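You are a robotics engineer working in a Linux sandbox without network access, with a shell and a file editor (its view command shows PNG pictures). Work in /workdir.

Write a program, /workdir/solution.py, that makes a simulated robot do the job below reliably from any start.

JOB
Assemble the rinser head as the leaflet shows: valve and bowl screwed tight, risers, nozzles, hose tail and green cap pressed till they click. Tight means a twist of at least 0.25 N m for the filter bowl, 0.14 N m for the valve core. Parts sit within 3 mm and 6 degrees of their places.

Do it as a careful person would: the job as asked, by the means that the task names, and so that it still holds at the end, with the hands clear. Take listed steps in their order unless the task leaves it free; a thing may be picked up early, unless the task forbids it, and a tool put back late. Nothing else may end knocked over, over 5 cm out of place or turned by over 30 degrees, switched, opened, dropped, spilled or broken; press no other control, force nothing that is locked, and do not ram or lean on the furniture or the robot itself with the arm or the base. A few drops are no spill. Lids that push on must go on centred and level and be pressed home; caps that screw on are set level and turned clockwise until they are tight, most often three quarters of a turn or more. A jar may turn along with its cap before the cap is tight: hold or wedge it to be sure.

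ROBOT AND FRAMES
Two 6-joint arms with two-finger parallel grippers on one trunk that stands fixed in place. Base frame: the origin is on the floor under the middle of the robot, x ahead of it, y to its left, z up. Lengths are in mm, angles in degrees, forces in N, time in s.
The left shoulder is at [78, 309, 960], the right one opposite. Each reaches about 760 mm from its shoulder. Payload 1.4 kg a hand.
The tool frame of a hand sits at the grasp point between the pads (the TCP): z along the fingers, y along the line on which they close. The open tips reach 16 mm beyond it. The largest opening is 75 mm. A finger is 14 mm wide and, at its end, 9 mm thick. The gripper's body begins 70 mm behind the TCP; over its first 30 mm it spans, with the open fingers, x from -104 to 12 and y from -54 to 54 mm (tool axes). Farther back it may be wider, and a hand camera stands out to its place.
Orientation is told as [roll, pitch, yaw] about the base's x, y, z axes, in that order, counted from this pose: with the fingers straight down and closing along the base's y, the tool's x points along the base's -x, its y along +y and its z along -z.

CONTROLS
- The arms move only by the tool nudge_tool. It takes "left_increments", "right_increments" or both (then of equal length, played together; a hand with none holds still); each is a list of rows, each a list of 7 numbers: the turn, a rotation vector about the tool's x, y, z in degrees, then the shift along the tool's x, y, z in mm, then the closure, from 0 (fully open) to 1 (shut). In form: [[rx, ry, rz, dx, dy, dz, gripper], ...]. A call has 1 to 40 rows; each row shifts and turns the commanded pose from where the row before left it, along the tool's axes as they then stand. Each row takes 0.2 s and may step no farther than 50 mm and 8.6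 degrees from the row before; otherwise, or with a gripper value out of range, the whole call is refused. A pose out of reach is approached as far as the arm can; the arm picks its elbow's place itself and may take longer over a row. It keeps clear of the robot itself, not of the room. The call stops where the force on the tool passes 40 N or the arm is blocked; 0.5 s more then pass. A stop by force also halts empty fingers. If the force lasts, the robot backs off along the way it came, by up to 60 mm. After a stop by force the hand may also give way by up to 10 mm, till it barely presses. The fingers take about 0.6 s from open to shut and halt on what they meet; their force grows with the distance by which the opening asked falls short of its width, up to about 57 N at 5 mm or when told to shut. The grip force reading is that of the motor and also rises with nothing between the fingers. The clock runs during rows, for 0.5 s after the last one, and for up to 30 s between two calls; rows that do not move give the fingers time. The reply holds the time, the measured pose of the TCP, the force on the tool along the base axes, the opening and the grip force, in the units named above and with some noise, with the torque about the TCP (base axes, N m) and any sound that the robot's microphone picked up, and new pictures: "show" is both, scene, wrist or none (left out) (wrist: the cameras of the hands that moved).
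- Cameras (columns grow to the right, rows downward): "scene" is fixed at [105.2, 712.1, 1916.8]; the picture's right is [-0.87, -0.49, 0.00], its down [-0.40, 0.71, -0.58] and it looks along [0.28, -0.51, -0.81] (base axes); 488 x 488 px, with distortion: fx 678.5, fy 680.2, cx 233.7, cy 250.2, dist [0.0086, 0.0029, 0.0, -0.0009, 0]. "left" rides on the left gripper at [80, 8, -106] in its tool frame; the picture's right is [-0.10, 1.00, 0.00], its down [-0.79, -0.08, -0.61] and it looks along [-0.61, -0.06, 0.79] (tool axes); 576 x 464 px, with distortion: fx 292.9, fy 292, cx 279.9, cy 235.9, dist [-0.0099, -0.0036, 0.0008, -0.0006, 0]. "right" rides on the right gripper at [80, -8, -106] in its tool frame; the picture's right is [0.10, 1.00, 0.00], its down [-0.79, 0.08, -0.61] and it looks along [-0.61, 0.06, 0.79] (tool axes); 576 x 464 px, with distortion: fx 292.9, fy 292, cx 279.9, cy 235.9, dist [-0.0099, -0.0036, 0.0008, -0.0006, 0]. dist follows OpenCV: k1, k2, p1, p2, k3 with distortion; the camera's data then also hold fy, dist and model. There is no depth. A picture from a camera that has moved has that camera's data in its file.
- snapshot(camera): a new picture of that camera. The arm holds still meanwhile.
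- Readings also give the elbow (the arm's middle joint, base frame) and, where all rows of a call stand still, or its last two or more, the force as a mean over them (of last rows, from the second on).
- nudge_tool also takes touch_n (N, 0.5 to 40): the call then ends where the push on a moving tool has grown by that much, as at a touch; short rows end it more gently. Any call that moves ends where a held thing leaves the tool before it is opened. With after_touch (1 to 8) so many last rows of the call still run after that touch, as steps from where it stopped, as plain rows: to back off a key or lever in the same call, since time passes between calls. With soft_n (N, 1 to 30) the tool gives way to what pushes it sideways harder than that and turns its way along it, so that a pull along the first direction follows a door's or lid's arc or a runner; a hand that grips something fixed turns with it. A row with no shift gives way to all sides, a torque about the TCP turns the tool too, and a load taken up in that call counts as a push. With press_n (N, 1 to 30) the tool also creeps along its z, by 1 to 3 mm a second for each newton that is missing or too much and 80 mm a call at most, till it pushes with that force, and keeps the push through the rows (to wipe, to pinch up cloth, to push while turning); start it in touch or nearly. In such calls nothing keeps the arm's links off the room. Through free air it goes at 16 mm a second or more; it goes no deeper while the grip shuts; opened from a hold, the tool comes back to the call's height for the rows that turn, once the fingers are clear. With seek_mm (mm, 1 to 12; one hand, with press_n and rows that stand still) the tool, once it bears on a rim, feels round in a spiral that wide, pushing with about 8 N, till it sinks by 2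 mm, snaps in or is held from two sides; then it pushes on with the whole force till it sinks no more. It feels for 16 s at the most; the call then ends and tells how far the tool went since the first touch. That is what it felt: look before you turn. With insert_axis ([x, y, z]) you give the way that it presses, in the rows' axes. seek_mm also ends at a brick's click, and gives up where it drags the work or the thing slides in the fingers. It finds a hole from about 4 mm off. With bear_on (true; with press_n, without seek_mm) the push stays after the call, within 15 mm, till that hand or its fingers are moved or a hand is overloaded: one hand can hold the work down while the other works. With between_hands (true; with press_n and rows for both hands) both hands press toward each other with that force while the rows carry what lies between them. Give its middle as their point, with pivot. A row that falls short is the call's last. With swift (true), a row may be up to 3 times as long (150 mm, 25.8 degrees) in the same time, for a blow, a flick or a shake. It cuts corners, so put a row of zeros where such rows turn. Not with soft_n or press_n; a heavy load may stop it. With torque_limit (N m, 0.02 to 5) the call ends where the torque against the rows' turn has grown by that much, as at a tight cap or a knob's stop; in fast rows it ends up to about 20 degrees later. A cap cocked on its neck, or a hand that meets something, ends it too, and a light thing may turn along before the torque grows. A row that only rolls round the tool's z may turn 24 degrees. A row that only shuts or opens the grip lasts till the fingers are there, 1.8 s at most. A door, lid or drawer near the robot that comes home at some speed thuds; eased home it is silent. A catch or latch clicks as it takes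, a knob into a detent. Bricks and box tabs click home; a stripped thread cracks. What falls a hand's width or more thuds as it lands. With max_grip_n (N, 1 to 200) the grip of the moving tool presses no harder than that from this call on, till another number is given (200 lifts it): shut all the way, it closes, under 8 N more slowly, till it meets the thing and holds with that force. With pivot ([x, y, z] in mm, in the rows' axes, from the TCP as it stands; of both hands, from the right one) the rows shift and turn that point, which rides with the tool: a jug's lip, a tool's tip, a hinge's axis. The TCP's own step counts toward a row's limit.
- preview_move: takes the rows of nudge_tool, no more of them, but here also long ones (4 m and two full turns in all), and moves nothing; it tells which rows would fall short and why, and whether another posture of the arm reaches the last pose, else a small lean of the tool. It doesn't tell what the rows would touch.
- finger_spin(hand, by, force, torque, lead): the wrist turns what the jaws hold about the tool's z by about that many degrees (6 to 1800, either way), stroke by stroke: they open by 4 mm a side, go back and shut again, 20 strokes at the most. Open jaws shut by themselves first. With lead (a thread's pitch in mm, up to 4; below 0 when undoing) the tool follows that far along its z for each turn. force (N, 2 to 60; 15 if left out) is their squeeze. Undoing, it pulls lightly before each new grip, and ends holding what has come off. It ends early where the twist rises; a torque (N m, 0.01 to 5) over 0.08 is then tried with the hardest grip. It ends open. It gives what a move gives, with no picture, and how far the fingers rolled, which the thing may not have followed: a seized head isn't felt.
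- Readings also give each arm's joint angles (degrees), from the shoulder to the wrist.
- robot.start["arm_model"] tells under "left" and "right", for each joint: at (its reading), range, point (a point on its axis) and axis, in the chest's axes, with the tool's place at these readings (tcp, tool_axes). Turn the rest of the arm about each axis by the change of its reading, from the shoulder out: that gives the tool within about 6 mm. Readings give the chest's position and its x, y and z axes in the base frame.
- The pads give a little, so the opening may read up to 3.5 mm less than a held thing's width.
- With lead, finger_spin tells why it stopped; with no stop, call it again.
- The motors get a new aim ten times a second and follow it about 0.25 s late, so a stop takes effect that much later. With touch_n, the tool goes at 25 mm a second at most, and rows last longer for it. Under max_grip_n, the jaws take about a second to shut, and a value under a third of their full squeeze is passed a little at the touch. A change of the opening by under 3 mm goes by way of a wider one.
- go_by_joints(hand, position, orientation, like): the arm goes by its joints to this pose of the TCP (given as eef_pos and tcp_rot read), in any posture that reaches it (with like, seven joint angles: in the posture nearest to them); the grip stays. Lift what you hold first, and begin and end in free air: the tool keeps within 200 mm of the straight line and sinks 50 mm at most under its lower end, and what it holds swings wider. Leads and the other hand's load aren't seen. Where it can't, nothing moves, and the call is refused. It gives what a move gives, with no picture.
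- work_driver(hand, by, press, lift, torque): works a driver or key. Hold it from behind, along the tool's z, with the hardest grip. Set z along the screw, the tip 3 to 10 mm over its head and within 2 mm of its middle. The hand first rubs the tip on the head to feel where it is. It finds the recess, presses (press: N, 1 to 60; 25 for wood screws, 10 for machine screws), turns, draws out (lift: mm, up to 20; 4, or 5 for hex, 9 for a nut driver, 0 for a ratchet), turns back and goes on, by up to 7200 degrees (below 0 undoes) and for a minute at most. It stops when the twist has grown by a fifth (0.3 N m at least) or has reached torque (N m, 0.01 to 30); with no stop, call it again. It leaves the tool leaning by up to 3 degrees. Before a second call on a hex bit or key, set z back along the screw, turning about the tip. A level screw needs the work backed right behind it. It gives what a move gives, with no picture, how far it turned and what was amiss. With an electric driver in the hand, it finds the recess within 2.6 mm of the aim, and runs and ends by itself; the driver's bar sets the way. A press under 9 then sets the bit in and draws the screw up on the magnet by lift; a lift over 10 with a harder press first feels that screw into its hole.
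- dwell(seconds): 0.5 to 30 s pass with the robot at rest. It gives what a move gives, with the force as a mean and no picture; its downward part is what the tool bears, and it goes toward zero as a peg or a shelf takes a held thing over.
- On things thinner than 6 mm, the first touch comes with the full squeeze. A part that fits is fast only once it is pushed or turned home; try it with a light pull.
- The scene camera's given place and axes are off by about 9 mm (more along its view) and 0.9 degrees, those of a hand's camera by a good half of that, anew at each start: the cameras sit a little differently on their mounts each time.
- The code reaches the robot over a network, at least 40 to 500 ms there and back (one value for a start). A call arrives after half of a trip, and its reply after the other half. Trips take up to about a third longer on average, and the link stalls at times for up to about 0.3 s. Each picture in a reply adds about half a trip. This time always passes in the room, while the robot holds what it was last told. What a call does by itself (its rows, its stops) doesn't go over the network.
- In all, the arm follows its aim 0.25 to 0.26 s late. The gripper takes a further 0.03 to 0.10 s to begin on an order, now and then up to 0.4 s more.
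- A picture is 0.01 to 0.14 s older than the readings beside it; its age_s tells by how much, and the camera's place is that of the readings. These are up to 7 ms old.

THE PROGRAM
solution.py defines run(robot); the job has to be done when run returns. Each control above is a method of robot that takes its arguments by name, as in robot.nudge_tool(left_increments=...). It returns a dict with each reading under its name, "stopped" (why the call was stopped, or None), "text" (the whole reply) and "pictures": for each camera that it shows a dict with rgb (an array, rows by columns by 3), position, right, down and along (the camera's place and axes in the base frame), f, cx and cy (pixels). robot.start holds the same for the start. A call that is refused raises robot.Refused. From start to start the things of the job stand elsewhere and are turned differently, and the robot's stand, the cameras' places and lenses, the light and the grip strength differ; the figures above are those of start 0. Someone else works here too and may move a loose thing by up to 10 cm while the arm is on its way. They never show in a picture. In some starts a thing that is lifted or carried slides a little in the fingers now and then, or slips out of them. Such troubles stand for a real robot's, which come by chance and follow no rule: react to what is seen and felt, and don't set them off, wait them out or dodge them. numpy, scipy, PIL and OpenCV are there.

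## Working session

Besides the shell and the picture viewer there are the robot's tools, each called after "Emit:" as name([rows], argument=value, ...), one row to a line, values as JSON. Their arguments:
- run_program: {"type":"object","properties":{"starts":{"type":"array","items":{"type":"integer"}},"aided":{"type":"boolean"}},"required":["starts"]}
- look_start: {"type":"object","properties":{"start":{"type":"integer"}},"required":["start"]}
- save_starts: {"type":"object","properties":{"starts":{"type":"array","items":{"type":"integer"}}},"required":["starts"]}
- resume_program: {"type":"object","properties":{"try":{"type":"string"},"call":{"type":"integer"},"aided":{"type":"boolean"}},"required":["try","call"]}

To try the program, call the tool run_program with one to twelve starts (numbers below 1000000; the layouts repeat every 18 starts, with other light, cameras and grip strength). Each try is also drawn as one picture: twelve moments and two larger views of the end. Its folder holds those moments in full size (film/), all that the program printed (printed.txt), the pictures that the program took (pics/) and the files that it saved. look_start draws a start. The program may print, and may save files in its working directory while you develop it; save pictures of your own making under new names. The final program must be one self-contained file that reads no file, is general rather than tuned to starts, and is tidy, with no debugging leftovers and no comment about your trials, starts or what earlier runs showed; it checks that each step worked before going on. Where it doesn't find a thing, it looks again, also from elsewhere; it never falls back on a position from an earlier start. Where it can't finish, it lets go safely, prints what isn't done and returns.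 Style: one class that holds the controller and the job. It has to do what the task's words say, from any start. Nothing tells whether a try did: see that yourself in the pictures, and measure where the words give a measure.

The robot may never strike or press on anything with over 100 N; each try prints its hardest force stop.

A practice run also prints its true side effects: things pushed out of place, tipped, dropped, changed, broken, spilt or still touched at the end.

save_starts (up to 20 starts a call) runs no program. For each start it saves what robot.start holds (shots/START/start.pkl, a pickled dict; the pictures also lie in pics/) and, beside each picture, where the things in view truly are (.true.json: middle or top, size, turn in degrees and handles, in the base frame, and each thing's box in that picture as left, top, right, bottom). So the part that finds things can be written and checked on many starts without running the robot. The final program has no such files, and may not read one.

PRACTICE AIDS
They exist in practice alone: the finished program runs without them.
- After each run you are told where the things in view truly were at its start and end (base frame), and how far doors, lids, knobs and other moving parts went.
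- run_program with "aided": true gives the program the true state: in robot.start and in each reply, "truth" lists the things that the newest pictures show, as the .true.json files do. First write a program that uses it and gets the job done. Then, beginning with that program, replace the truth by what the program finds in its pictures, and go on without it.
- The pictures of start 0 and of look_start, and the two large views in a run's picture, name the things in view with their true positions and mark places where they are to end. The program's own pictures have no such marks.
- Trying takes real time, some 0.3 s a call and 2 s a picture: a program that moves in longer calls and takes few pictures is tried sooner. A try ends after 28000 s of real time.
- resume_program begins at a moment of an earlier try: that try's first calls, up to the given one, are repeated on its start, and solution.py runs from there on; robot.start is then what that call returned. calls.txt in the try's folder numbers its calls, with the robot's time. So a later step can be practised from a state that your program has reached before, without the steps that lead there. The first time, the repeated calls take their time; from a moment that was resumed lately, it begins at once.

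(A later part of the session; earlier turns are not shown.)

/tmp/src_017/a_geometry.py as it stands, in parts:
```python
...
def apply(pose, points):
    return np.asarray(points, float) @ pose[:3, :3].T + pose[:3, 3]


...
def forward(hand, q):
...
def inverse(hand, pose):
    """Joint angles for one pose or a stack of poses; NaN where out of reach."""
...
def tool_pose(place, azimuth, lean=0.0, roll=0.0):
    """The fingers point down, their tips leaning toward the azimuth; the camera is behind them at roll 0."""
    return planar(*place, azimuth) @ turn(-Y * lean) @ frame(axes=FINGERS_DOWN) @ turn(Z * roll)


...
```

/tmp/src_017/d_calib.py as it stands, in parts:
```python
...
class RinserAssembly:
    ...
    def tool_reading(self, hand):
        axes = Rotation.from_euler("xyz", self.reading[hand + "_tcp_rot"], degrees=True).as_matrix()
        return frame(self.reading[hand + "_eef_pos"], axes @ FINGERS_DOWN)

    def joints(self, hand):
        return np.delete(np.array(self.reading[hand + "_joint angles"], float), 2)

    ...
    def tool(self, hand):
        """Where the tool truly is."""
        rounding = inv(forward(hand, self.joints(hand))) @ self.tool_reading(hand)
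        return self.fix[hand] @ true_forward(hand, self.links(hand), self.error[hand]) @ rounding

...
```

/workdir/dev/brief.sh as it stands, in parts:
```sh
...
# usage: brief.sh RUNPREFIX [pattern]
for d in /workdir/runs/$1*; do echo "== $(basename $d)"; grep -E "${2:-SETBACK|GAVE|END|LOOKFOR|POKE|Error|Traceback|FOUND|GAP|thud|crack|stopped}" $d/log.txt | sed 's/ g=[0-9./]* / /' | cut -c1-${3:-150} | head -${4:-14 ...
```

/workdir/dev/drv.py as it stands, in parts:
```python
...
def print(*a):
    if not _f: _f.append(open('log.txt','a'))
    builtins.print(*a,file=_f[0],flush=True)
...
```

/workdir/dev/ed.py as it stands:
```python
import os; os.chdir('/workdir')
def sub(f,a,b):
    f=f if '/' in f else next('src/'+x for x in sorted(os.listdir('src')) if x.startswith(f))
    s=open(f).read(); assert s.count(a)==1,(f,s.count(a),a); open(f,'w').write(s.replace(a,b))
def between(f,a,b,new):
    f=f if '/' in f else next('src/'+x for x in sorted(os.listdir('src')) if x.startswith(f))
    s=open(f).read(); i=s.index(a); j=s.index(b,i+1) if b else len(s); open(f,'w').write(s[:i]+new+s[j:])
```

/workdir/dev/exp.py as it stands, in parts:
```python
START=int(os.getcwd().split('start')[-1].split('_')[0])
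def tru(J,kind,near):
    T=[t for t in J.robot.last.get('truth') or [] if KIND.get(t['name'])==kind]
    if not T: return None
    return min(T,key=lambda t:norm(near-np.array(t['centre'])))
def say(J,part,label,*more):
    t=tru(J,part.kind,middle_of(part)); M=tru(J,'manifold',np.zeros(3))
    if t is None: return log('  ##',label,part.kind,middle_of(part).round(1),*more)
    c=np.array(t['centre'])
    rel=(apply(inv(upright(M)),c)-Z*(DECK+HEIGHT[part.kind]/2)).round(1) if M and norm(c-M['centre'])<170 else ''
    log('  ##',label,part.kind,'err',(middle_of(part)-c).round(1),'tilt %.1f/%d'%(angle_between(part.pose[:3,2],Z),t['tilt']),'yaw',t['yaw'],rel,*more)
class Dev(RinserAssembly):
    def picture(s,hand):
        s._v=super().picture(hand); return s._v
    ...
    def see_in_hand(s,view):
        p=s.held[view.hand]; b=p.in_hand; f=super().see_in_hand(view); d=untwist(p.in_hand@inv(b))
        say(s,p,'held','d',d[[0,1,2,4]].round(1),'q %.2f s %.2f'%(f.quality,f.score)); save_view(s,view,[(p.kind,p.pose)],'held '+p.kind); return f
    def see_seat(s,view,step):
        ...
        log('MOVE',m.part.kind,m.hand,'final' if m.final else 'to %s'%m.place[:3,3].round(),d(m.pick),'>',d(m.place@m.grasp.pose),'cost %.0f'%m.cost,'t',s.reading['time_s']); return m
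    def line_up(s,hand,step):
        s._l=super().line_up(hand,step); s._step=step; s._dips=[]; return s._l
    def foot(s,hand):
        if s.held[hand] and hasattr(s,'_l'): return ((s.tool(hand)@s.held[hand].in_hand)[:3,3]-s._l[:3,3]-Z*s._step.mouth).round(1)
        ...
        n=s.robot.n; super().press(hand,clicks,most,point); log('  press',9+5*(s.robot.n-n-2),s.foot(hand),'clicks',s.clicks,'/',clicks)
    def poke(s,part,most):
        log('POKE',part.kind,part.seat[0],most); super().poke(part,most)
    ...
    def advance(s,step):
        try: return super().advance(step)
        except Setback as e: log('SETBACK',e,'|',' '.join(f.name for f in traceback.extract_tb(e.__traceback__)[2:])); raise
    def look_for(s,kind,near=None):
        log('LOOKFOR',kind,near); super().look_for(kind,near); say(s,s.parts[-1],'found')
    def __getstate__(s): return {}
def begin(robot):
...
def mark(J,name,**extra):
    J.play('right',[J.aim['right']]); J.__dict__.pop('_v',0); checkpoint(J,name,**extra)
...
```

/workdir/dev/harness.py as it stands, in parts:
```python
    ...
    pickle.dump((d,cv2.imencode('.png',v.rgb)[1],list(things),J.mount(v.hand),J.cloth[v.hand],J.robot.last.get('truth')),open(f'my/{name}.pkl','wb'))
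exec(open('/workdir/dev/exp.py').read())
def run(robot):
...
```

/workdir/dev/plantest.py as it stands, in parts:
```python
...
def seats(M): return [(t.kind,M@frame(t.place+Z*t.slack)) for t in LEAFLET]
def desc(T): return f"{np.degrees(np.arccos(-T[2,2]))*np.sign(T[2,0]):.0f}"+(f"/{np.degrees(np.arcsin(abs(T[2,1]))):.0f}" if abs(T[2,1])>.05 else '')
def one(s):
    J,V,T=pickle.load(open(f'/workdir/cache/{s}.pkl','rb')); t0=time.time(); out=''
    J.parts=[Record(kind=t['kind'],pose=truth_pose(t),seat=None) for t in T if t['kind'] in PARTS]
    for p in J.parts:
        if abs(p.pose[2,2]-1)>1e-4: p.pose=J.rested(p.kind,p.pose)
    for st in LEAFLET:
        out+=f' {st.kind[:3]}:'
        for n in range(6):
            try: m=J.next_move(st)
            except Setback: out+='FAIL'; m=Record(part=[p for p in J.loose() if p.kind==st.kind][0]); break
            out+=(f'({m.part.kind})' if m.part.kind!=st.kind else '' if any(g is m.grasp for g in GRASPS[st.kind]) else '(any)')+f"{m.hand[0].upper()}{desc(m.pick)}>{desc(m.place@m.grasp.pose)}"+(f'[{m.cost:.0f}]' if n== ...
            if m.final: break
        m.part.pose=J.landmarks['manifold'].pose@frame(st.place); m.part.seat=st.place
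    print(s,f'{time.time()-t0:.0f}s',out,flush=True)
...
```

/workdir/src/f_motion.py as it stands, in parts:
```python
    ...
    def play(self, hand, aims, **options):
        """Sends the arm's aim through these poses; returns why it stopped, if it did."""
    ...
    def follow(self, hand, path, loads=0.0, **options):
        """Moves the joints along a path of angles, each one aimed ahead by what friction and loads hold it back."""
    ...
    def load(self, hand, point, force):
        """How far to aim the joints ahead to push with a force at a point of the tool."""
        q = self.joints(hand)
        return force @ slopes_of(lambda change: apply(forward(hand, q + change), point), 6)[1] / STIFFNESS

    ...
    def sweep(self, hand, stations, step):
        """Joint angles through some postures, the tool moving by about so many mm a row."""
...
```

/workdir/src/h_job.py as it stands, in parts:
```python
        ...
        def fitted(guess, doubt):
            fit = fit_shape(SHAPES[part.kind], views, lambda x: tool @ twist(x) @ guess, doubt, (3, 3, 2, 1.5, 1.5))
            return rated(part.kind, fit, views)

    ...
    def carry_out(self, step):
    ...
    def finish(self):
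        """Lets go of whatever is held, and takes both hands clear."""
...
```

```bash
cd /workdir; export OMP_NUM_THREADS=1 OPENBLAS_NUM_THREADS=1; python - <<'E'
exec(open('dev/ed.py').read())
sub('dev/plantest.py',"t0=time.time(); out=''","t0=time.time(); out=''; J.fix=dict.fromkeys(HANDS,np.eye(4))")
sub('dev/plantest.py',"""f"{m.hand[0].upper()}{desc(m.pick)}>{desc(m.place@m.grasp.pose)}"+(f'[{m.cost:.0f}]' if n==0 else '')""","""f"{m.hand[0].upper()}{desc(m.pick)}"+(f">{desc(m.place@m.grasp.pose)}" if abs((m.place@m.grasp.pose-m.pick)[2,2])>.02 else '')""")
sub('dev/plantest.py',"out+=f' {st.kind[:3]}:'","out+=f' {st.kind[:1] if st.kind in (\"riser\",\"nozzle\") else st.kind[:3]}:'")
sub('dev/plantest.py',"return f\"{np.degrees(np.arccos(-T[2,2]))*np.sign(T[2,0]):.0f}\"","return f\"{round(np.degrees(np.arccos(-T[2,2]*.999999))*np.sign(T[2,0]))}\"")
E
python dev/plantest.py 2>&1 | sort -n | cut -c1-260
```

```text
                                               ~~~~~~~~~~~~~~~~~~~~~~~~~~~~~~~~~~~~~~~~~^^^
                             ~~~~^^^^^^^^^^^^^^^^^^^^^^^^^^^^^^^^^^^^^^^^^^^^^^^^^
                    ~~~~^^^^^^^^^^^^^^^
           ~~~~~~~~~~~^^^^
           ~~~~~~~~~~~~~~~~~~~~~~~~~~~~~~~~~~~~~~~~~~~~~~~~~~~~~~~^^
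    except Setback: out+='FAIL'; m=Record(part=[p for p in J.loose() if p.kind==st.kind][0]); break
    if __name__=='__main__': pmap(one,[int(a) for a in sys.argv[1:]] or range(18))
    raise Setback(f"no grasp reaches the {step.kind}")
    raise self._value
    result = (True, func(*args, **kwds))
    return list(map(*args))
    return self._map_async(func, iterable, mapstar, chunksize).get()
    try: m=J.next_move(st)
  File "/tmp/rinser_6478.py", line 1585, in next_move
  File "/workdir/dev/plantest.py", line 16, in one
  File "/workdir/dev/plantest.py", line 17, in one
  File "/workdir/dev/plantest.py", line 22, in <module>
  File "<string>", line 31, in pmap
"""
"""
0 19s  r:R0 r:L-23,R0 bar:L0,R0 n:R0 n:R0 n:R-15 n:L-23,R0 sea:L0,R0 car:L-8,R0 bow:R-38,R0 cor:L-30,R0 cap:L-38,R0 tai:L0,R-8
During handling of the above exception, another exception occurred:
IndexError: list index out of range
IndexError: list index out of range
Setback: no grasp reaches the seal
The above exception was the direct cause of the following exception:
Traceback (most recent call last):
Traceback (most recent call last):
Traceback (most recent call last):
multiprocessing.pool.RemoteTraceback: 
1 43s  r:L-8,R0 r:L-30,R0 bar:L-5,R0 n:L-8,R0 n:L-8,R0 n:(cartridge)L-30,L-38,R0 n:(any)L0,FAIL sea:L0,R-23 car:R0 bow:L-30,R-15 cor:L-38,R-8 cap:R8 tai:R0
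2 24s  r:L0,R-15 r:L0,R-38>53,R8 bar:L-21/21>0,L-30,R-10 n:R8 n:R-8 n:R0 n:L-8,R0 sea:L8 car:L8 bow:L-38,R0 cor:L-19>0,L-15,R-45,R0 cap:L-15,R0 tai:L-30,R-23
3 18s  r:R-38,R0 r:L-8,R0 bar:L0/21>0,R-7/7 n:R0 n:L0,R0 n:L-8,R0 n:L0,R0 sea:L-8,R0 car:R8 bow:L-23,R0 cor:R0 cap:R0 tai:R-30,R0
4 14s  r:R0 r:L-8,R0 bar:L0/7,R-7/7 n:R0 n:L-30,R-8 n:L-8,R-8 n:L-8,R-8 sea:L-8,R0 car:R0 bow:R-30,R0 cor:R-23 cap:R0 tai:R0
6 19s  r:R0 r:L-45,R0 bar:L-12/7,R0 n:R0 n:R0 n:R-30,R0 n:L-12/10,R-8,L-53>38,R0 sea:L0,R0 car:L-30,R0 bow:L-15,R0 cor:R8 cap:R8 tai:L-30,R0
7 18s  r:R15 r:L-8,L-38>53,R8 bar:L-30,R-7/7 n:R8 n:R-23 n:L0,R8 n:R-45,R8 sea:R0 car:R-38,R0 bow:R25/10>-68,R0 cor:R0 cap:L-30,R0 tai:R0
8 14s  r:R-45,R-23 r:L-30,R0 bar:L-12/7,R-10 n:R23 n:R-15 n:L-8,R-15 n:L-15,R-8 sea:R8 car:L0,R0 bow:R0 cor:R-38,R0 cap:R0 tai:R-30
9 21s  r:L-30,R0 r:L30>-60,R0 bar:L0,R0 n:L-8,R0 n:L0,R0 n:L-8,R0 n:L-30,R0 sea:L0,R-23 car:L-38,R-8 bow:L-23,R0 cor:R0 cap:L-8,R0 tai:L-30,R8
10 46s  r:L-15,R0 r:L-30,R0 bar:L-9/7,R-7/7 n:L-8,R0 n:L-38,R0 n:L-30,R0 n:(any)R-45,L38>-53,R-8,L-8,L-53>38,R0 sea:L-8,R0 car:L0,L-45,R8 bow:R-38/10,L-46/10,R8 cor:R0 cap:L0,R-8 tai:L-8,R0
12 89s  r:R-23 r:L0,R-8 bar:L-23/21>-10,R-10 n:R23 n:L0,R8 n:L0,R8 n:(any)L0,(any)L0,(any)L0,(any)L-15,(any)L-15,(any)L-15, sea:L0,R-8 car:R0 bow:L-15,R0 cor:L0,R-23 cap:L0,R8 tai:L-8,L31/10>-60,R-38
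13 16s  r:L8 r:L-38,R8 bar:L0,R-12/7 n:L8 n:L0,R8 n:L-23,R-8 n:L-15,R-8 sea:L0,R-15 car:R-45,R0 bow:L-30,R-15 cor:L-30,R-8 cap:R0 tai:L-8,R-8
14 20s  r:L-15,R-23 r:L0,R0 bar:L0,R-20 n:R-15,R30 n:L-8,R0 n:L-23,R15 n:R-40>-10,L-8,L-53>38,R0 sea:L0,R0 car:R0 bow:R0 cor:L-30,R-8 cap:L-30,R-8 tai:R0
15 49s  r:L-8,R-8 r:L-30,R-8 bar:R30/28>10 n:L-23,R8 n:(seal)L0,(cap)R15,L-18,L-53>38 n:L0,R-53>38 n:L-26>8,L-53>38 sea:R-15 car:L-15,R8 bow:L-17/10,L-53>38,R8 cor:L-15,R-15 cap:R0 tai:L-8,R0
16 17s  r:L-23,R0 r:L-23,R0 bar:L-21/7,R12/7 n:R0 n:R15 n:L0,R0 n:(cartridge)R-15,R-45,R8 sea:L-8,R0 car:R0 bow:L-38,R8 cor:R-30,R-8 cap:L-45,R-8 tai:L-23,R-8
17 20s  r:R15 r:L-38,R0 bar:L0,R-12/7 n:R-23 n:R0 n:L-8,R0 n:L8,R0 sea:L0,R-8 car:L-8,L31/10>-60,R0 bow:L-30,R0 cor:L-23,R-8 cap:R8 tai:R-23
```

```bash
cd /workdir; python - <<'E'
exec(open('dev/ed.py').read())
between('dev/exp.py','    def line_up','    def poke','''    def foot(s,hand,point=None,line=None):
        if point is None: point,line=s.held[hand].in_hand[:3,3],s._m
        return str((apply(s.tool(hand),point)-line).round(1)).replace('  ',' ').replace('[ ','[').replace(' ]',']')
    def dip(s,hand,goal,heights):
        super().dip(hand,goal,heights); s._d.append(s.foot(hand))
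    def lower(s,hand,point,most):
        n=s.robot.n; a=apply(s.tool(hand),point); super().lower(hand,point,most); s._low=f'low {2*(s.robot.n-n)}:{s.foot(hand,point,a)}'
        if hasattr(s,'_d'): s._d.append(s._low)
    def try_seat(s,hand,step,goal):
        s._d=[]; s._m=apply(goal,s.held[hand].in_hand[:3,3]); r=None
        try: r=super().try_seat(hand,step,goal); return r
        finally: log('  TRY',step.kind,r,'n',sum(d[0]=='[' for d in s._d)-1,*s._d[-3 if 'press' not in s._d[-1] else -4:],'clicks',s.clicks); del s._d
    def press(s,hand,point,line,brace,most,clicks):
        n=s.robot.n; super().press(hand,point,line,brace,most,clicks); t=f'press {3+2.5*(s.robot.n-n-1)} {s.foot(hand,point,line)}'
        s._d.append(t) if hasattr(s,'_d') else log('  ',s._low,t,'clicks',s.clicks,'/',clicks)
    def arrive(s,hand,goal,near):
        n=s.robot.n; r=super().arrive(hand,goal,near); log('  arrive',s.robot.n-n,s.foot(hand,np.zeros(3),goal[:3,3])); return r
''')
sub('dev/exp.py',"""        except Setback as e: log('SETBACK',e,'|',' '.join(f.name for f in traceback.extract_tb(e.__traceback__)[2:])); raise""",
"""        except Setback as e:
            log('SETBACK',e,'|',' '.join(f.name for f in traceback.extract_tb(e.__traceback__)[2:])); s._sb=getattr(s,'_sb',0)+1
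            if s._sb>=MAXSB or 'nowhere' in str(e): raise Abort()
            raise""")
sub('dev/exp.py',"def tru(J,","MAXSB=4\nclass Abort(Exception): pass\ndef tru(J,")
sub('dev/exp.py',"say(s,p,'held','d',","p.kind=='nozzle' and s.robot.verbose and log('tipz',(inv(p.in_hand)@[0,0,14.5,1])[:3].round(1)); say(s,p,'held','d',")
E
cat > dev/exp_now.py <<'E'
def experiment(robot):
    J=begin(robot)
    order=list(range(13)) if START not in (3,13) else list(range(7,13))
    try:
        for i in order:
            step=LEAFLET[i]
            if any(p.step is step and (step.manner!='screw' or p.tight) for p in J.fitted()): continue
            J.carry_out(step); mark(J,f'step {i}')
            if i==6: break
    except Setback as e: log('GAVE UP',e)
    except Abort: log('ABORT'); return
    J.finish(); log('END clicks',J.clicks,'t',J.reading['time_s'])
E
cat > dev/br.py <<'E'
"usage: br.py RUNPREFIX : one-line story of each run"
import sys,glob,re
for d in sorted(glob.glob(f'/workdir/runs/{sys.argv[1]}*'),key=lambda d:int(re.findall(r'start(\d+)',d)[0])):
    out=[]
    try: L=open(d+'/log.txt').read().split('\n')
    except OSError: continue
    for l in L:
        w=l.split()
        if not w: continue
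        if w[0]=='MOVE': out.append(('' if w[3]=='final' else '~')+w[1][:3]+w[2][0].upper()+(w[w.index('>')+1] if w[3]=='final' else ''))
        elif w[0]=='TRY': out.append('+' if w[2]=='True' else '-')
        elif w[0]=='POKE': out.append('poke-'+w[1][:3])
        elif w[0]=='FOUND' and w[1]!='13': out.append('FOUND'+w[1])
        elif w[0] in('SETBACK','GAVE'): out.append('<'+l.split('|')[0][8:].replace('the ','')[:34].strip()+'>')
        elif w[0]=='stroke': out.append('s' if w[-1]=='False' else f'TIGHT{w[1]}')
        elif w[0]=='LOOKFOR': out.append('LOOK-'+w[1][:3])
        elif w[0] in('END','ABORT','cpu','Traceback'): out.append(' '.join(w[:5]))
        elif 'heard' in l: out+=[x.upper() for x in re.findall(r'pop|thud|crack',l)]
        elif 'stopped' in l: out.append('STOP')
        elif w[:2]==['##','GAP']: out.append('GAP')
        elif w[:2]==['##','track'] and w[-1]!='same': out.append(w[-1])
    print(re.findall(r'start(\d+)',d)[0]+':',re.sub(r'(s )+s',lambda m:f's*{m.group().count("s")}',' '.join(out)).replace(' +','+').replace(' -','-')[:int(sys.argv[2]) if len(sys.argv)>2 else 700])
E
python -c "
exec(open('dev/boot.py').read())"
```

```text
(no output)
```

Emit:
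run_program(starts=[8,16,3,13], aided=true)

```text
start 8: the program ran to its end; ended at 619 s after 278 calls; force stops 0; side effects: none; picture: runs/019_start8/film.png
truly, at the start (base frame, mm): rinser manifold middle [548.0, -301.0, 760.0], turned -173.0 degrees; bowl seal middle [490.0, 40.0, 759.0], turned -90.0 degrees; filter cartridge middle [371.0, 228.0, 770.0], turned 127.0 degrees; spray bar middle [522.0, 211.0, 753.0], turned 0.0 degrees; filter bowl middle [470.0, -58.0, 781.0], turned -82.0 degrees; hose tail middle [373.0, -242.0, 763.0], turned 150.0 degrees; valve core middle [633.0, -72.0, 760.0], turned 133.0 degrees; valve cap middle [377.0, -183.0, 750.0], turned -161.0 degrees; riser pipe middle [623.0, 152.0, 770.0], turned -29.0 degrees; riser pipe middle [633.0, -21.0, 770.0], turned -54.0 degrees; spray nozzle middle [523.0, -28.0, 762.0], turned 74.0 degrees; spray nozzle middle [374.0, 6.0, 753.0], turned -51.0 degrees; spray nozzle middle [556.0, 143.0, 762.0], turned -122.0 degrees; spray nozzle middle [486.0, 146.0, 762.0], turned 154.0 degrees; rinser parts board middle [490.0, 40.0, 753.0], turned -90.0 degrees
truly, at the end (base frame, mm): rinser manifold middle [548.0, -301.0, 760.0], turned -173.0 degrees; bowl seal middle [490.0, 40.0, 759.0], turned -90.0 degrees; filter cartridge middle [371.0, 228.0, 770.0], turned 127.0 degrees; spray bar middle [554.0, -352.0, 820.0], turned -173.0 degrees; filter bowl middle [470.0, -58.0, 781.0], turned -82.0 degrees; hose tail middle [373.0, -242.0, 763.0], turned 150.0 degrees; valve core middle [633.0, -72.0, 760.0], turned 133.0 degrees; valve cap middle [377.0, -183.0, 750.0], turned -161.0 degrees; riser pipe middle [494.0, -354.0, 782.0], turned -141.0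 degrees; spray nozzle middle [523.0, -28.0, 762.0], turned 74.0 degrees; spray nozzle middle [374.0, 6.0, 753.0], turned -51.0 degrees; spray nozzle middle [556.0, 143.0, 762.0], turned -122.0 degrees; spray nozzle middle [486.0, 146.0, 762.0], turned 154.0 degrees; rinser parts board middle [490.0, 40.0, 753.0], turned -90.0 degrees; leaflet middle [844.0, 30.0, 873.0], turned -103.0 degrees

start 16: the program ran to its end; ended at 584 s after 284 calls; force stops 0; side effects: rn jet0 is still touched; picture: runs/019_start16/film.png
truly, at the start (base frame, mm): rinser manifold middle [516.0, -320.0, 760.0], turned -94.0 degrees; bowl seal middle [513.0, 56.0, 759.0], turned -94.0 degrees; filter cartridge middle [524.0, -134.0, 770.0], turned 49.0 degrees; spray bar middle [585.0, 93.0, 762.0], turned -94.0 degrees; filter bowl middle [683.0, 124.0, 772.0], turned 87.0 degrees; hose tail middle [530.0, 183.0, 772.0], turned 115.0 degrees; valve core middle [621.0, -134.0, 760.0], turned -12.0 degrees; valve cap middle [671.0, 28.0, 750.0], turned -65.0 degrees; riser pipe middle [435.0, 281.0, 770.0], turned 134.0 degrees; riser pipe middle [504.0, 293.0, 770.0], turned 127.0 degrees; spray nozzle middle [572.0, -75.0, 762.0], turned 92.0 degrees; spray nozzle middle [481.0, -53.0, 762.0], turned 134.0 degrees; spray nozzle middle [491.0, 253.0, 753.0], turned 132.0 degrees; spray nozzle middle [645.0, -214.0, 753.0], turned -92.0 degrees; rinser parts board middle [513.0, 56.0, 753.0], turned -94.0 degrees
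truly, at the end (base frame, mm): rinser manifold middle [516.0, -320.0, 760.0], turned -94.0 degrees; bowl seal middle [510.0, 55.0, 759.0], turned -94.0 degrees; filter cartridge middle [524.0, -134.0, 770.0], turned 49.0 degrees; spray bar middle [562.0, -323.0, 813.0], turned 86.0 degrees; filter bowl middle [683.0, 124.0, 772.0], turned 87.0 degrees; hose tail middle [529.0, 182.0, 772.0], turned 114.0 degrees; valve core middle [621.0, -134.0, 760.0], turned -12.0 degrees; valve cap middle [671.0, 28.0, 750.0], turned -65.0 degrees; riser pipe middle [566.0, -263.0, 782.0], turned 52.0 degrees; riser pipe middle [558.0, -383.0, 782.0], turned -10.0 degrees; spray nozzle middle [488.0, -7.0, 789.0], turned -118.0 degrees; spray nozzle middle [508.0, -297.0, 773.0], turned 137.0 degrees; spray nozzle middle [491.0, 253.0, 753.0], turned 132.0 degrees; spray nozzle middle [645.0, -214.0, 753.0], turned -92.0 degrees; rinser parts board middle [510.0, 55.0, 753.0], turned -94.0 degrees; leaflet middle [845.0, -67.0, 873.0], turned -91.0 degrees

start 3: the program ran to its end; ended at 528 s after 282 calls; force stops 0; side effects: none; picture: runs/019_start3/film.png
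truly, at the start (base frame, mm): rinser manifold middle [432.0, -364.0, 760.0], turned -101.0 degrees; bowl seal middle [490.0, 90.0, 759.0], turned -90.0 degrees; filter cartridge middle [587.0, -228.0, 770.0], turned -119.0 degrees; spray bar middle [664.0, 156.0, 753.0], turned 88.0 degrees; filter bowl middle [564.0, 49.0, 781.0], turned -113.0 degrees; hose tail middle [607.0, -83.0, 763.0], turned -56.0 degrees; valve core middle [399.0, -79.0, 760.0], turned -143.0 degrees; valve cap middle [439.0, -152.0, 750.0], turned -104.0 degrees; riser pipe middle [496.0, 288.0, 770.0], turned 14.0 degrees; riser pipe middle [626.0, -30.0, 770.0], turned 156.0 degrees; spray nozzle middle [415.0, 305.0, 753.0], turned -73.0 degrees; spray nozzle middle [475.0, -78.0, 753.0], turned -114.0 degrees; spray nozzle middle [407.0, 263.0, 753.0], turned 14.0 degrees; spray nozzle middle [533.0, 172.0, 762.0], turned -5.0 degrees; rinser parts board middle [490.0, 90.0, 753.0], turned -90.0 degrees
truly, at the end (base frame, mm): rinser manifold middle [451.0, -441.0, 760.0], turned -145.0 degrees; spray bar middle [664.0, 156.0, 753.0], turned 88.0 degrees; filter bowl middle [375.0, -451.0, 800.0], turned -154.0 degrees; hose tail middle [607.0, -83.0, 763.0], turned -56.0 degrees; valve core middle [399.0, -79.0, 760.0], turned -143.0 degrees; valve cap middle [439.0, -152.0, 750.0], turned -104.0 degrees; riser pipe middle [496.0, 288.0, 770.0], turned 14.0 degrees; riser pipe middle [626.0, -30.0, 770.0], turned 156.0 degrees; spray nozzle middle [415.0, 305.0, 753.0], turned -73.0 degrees; spray nozzle middle [475.0, -78.0, 753.0], turned -114.0 degrees; spray nozzle middle [533.0, 172.0, 762.0], turned -5.0 degrees; rinser parts board middle [490.0, 90.0, 753.0], turned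 -90.0 degrees

start 13: the program ran to its end; ended at 771 s after 369 calls; force stops 0; side effects: none; picture: runs/019_start13/film.png
truly, at the start (base frame, mm): rinser manifold middle [474.0, -157.0, 760.0], turned -11.0 degrees; bowl seal middle [490.0, 190.0, 759.0], turned -90.0 degrees; filter cartridge middle [643.0, -63.0, 770.0], turned 131.0 degrees; spray bar middle [560.0, 232.0, 762.0], turned -90.0 degrees; filter bowl middle [643.0, 200.0, 772.0], turned -130.0 degrees; hose tail middle [480.0, 396.0, 763.0], turned -7.0 degrees; valve core middle [613.0, 78.0, 760.0], turned 152.0 degrees; valve cap middle [430.0, -12.0, 750.0], turned -77.0 degrees; riser pipe middle [599.0, 1.0, 770.0], turned -22.0 degrees; riser pipe middle [495.0, -7.0, 770.0], turned 119.0 degrees; spray nozzle middle [535.0, 109.0, 762.0], turned 90.0 degrees; spray nozzle middle [473.0, 303.0, 762.0], turned -72.0 degrees; spray nozzle middle [554.0, 367.0, 753.0], turned -127.0 degrees; spray nozzle middle [610.0, 301.0, 753.0], turned -16.0 degrees; rinser parts board middle [490.0, 190.0, 753.0], turned -90.0 degrees
truly, at the end (base frame, mm): rinser manifold middle [474.0, -159.0, 760.0], turned -12.0 degrees; bowl seal middle [533.0, -207.0, 766.0], turned -144.0 degrees; filter cartridge middle [533.0, -207.0, 794.0], turned -103.0 degrees; spray bar middle [556.0, 234.0, 762.0], turned -88.0 degrees; filter bowl middle [488.0, -9.0, 772.0], turned 167.0 degrees; hose tail middle [480.0, 396.0, 763.0], turned -7.0 degrees; valve core middle [613.0, 78.0, 760.0], turned 152.0 degrees; valve cap middle [430.0, -12.0, 750.0], turned -77.0 degrees; riser pipe middle [599.0, 1.0, 770.0], turned -22.0 degrees; riser pipe middle [496.0, -6.0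, 770.0], turned 119.0 degrees; spray nozzle middle [467.0, 302.0, 762.0], turned -70.0 degrees; spray nozzle middle [554.0, 367.0, 753.0], turned -127.0 degrees; spray nozzle middle [610.0, 301.0, 753.0], turned -16.0 degrees; rinser parts board middle [487.0, 190.0, 753.0], turned -88.0 degrees; leaflet middle [840.0, 173.0, 873.0], turned -76.0 degrees
```

```bash
cd /workdir; python dev/br.py 019
```

```text
3: ~seaL seaR0+ carR8+ ~bowL bowR0-+ s*4 TIGHT1134.0 corR0 <right hand met something> corR0 <right hand met something> corR0 <right hand met something> corR0 <right hand met something> ABORT cpu 67 rss 275
8: ~risR risR-23+ ~risL risR0+ ~barL <fingers met something beside bar> ~barL barR-10 POP-+ <bar did not stay in its*2eat> LOOK-bar <a bar is nowhere to be seen> ABORT cpu 79 rss 270
13: ~seaL seaR0+ ~carR carR-8+ ~bowL bowR-15------------ <bowl does not find its way in> bowR8 <right hand met something> bowR-15 <right hand met something> bowR-15 <right hand met something> ABORT cpu 76 rss 270
16: ~risL risR0+ ~risL risR-15+ ~barL barR-20+ nozR0 <fingers met something beside nozzl> nozR0+ <nozzle did not stay in its*2eat> LOOK-noz nozR15 <nozzle sits awry in fingers> nozR0 <nozzle sits awry in fingers> ABORT cpu 71 rss 270
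```

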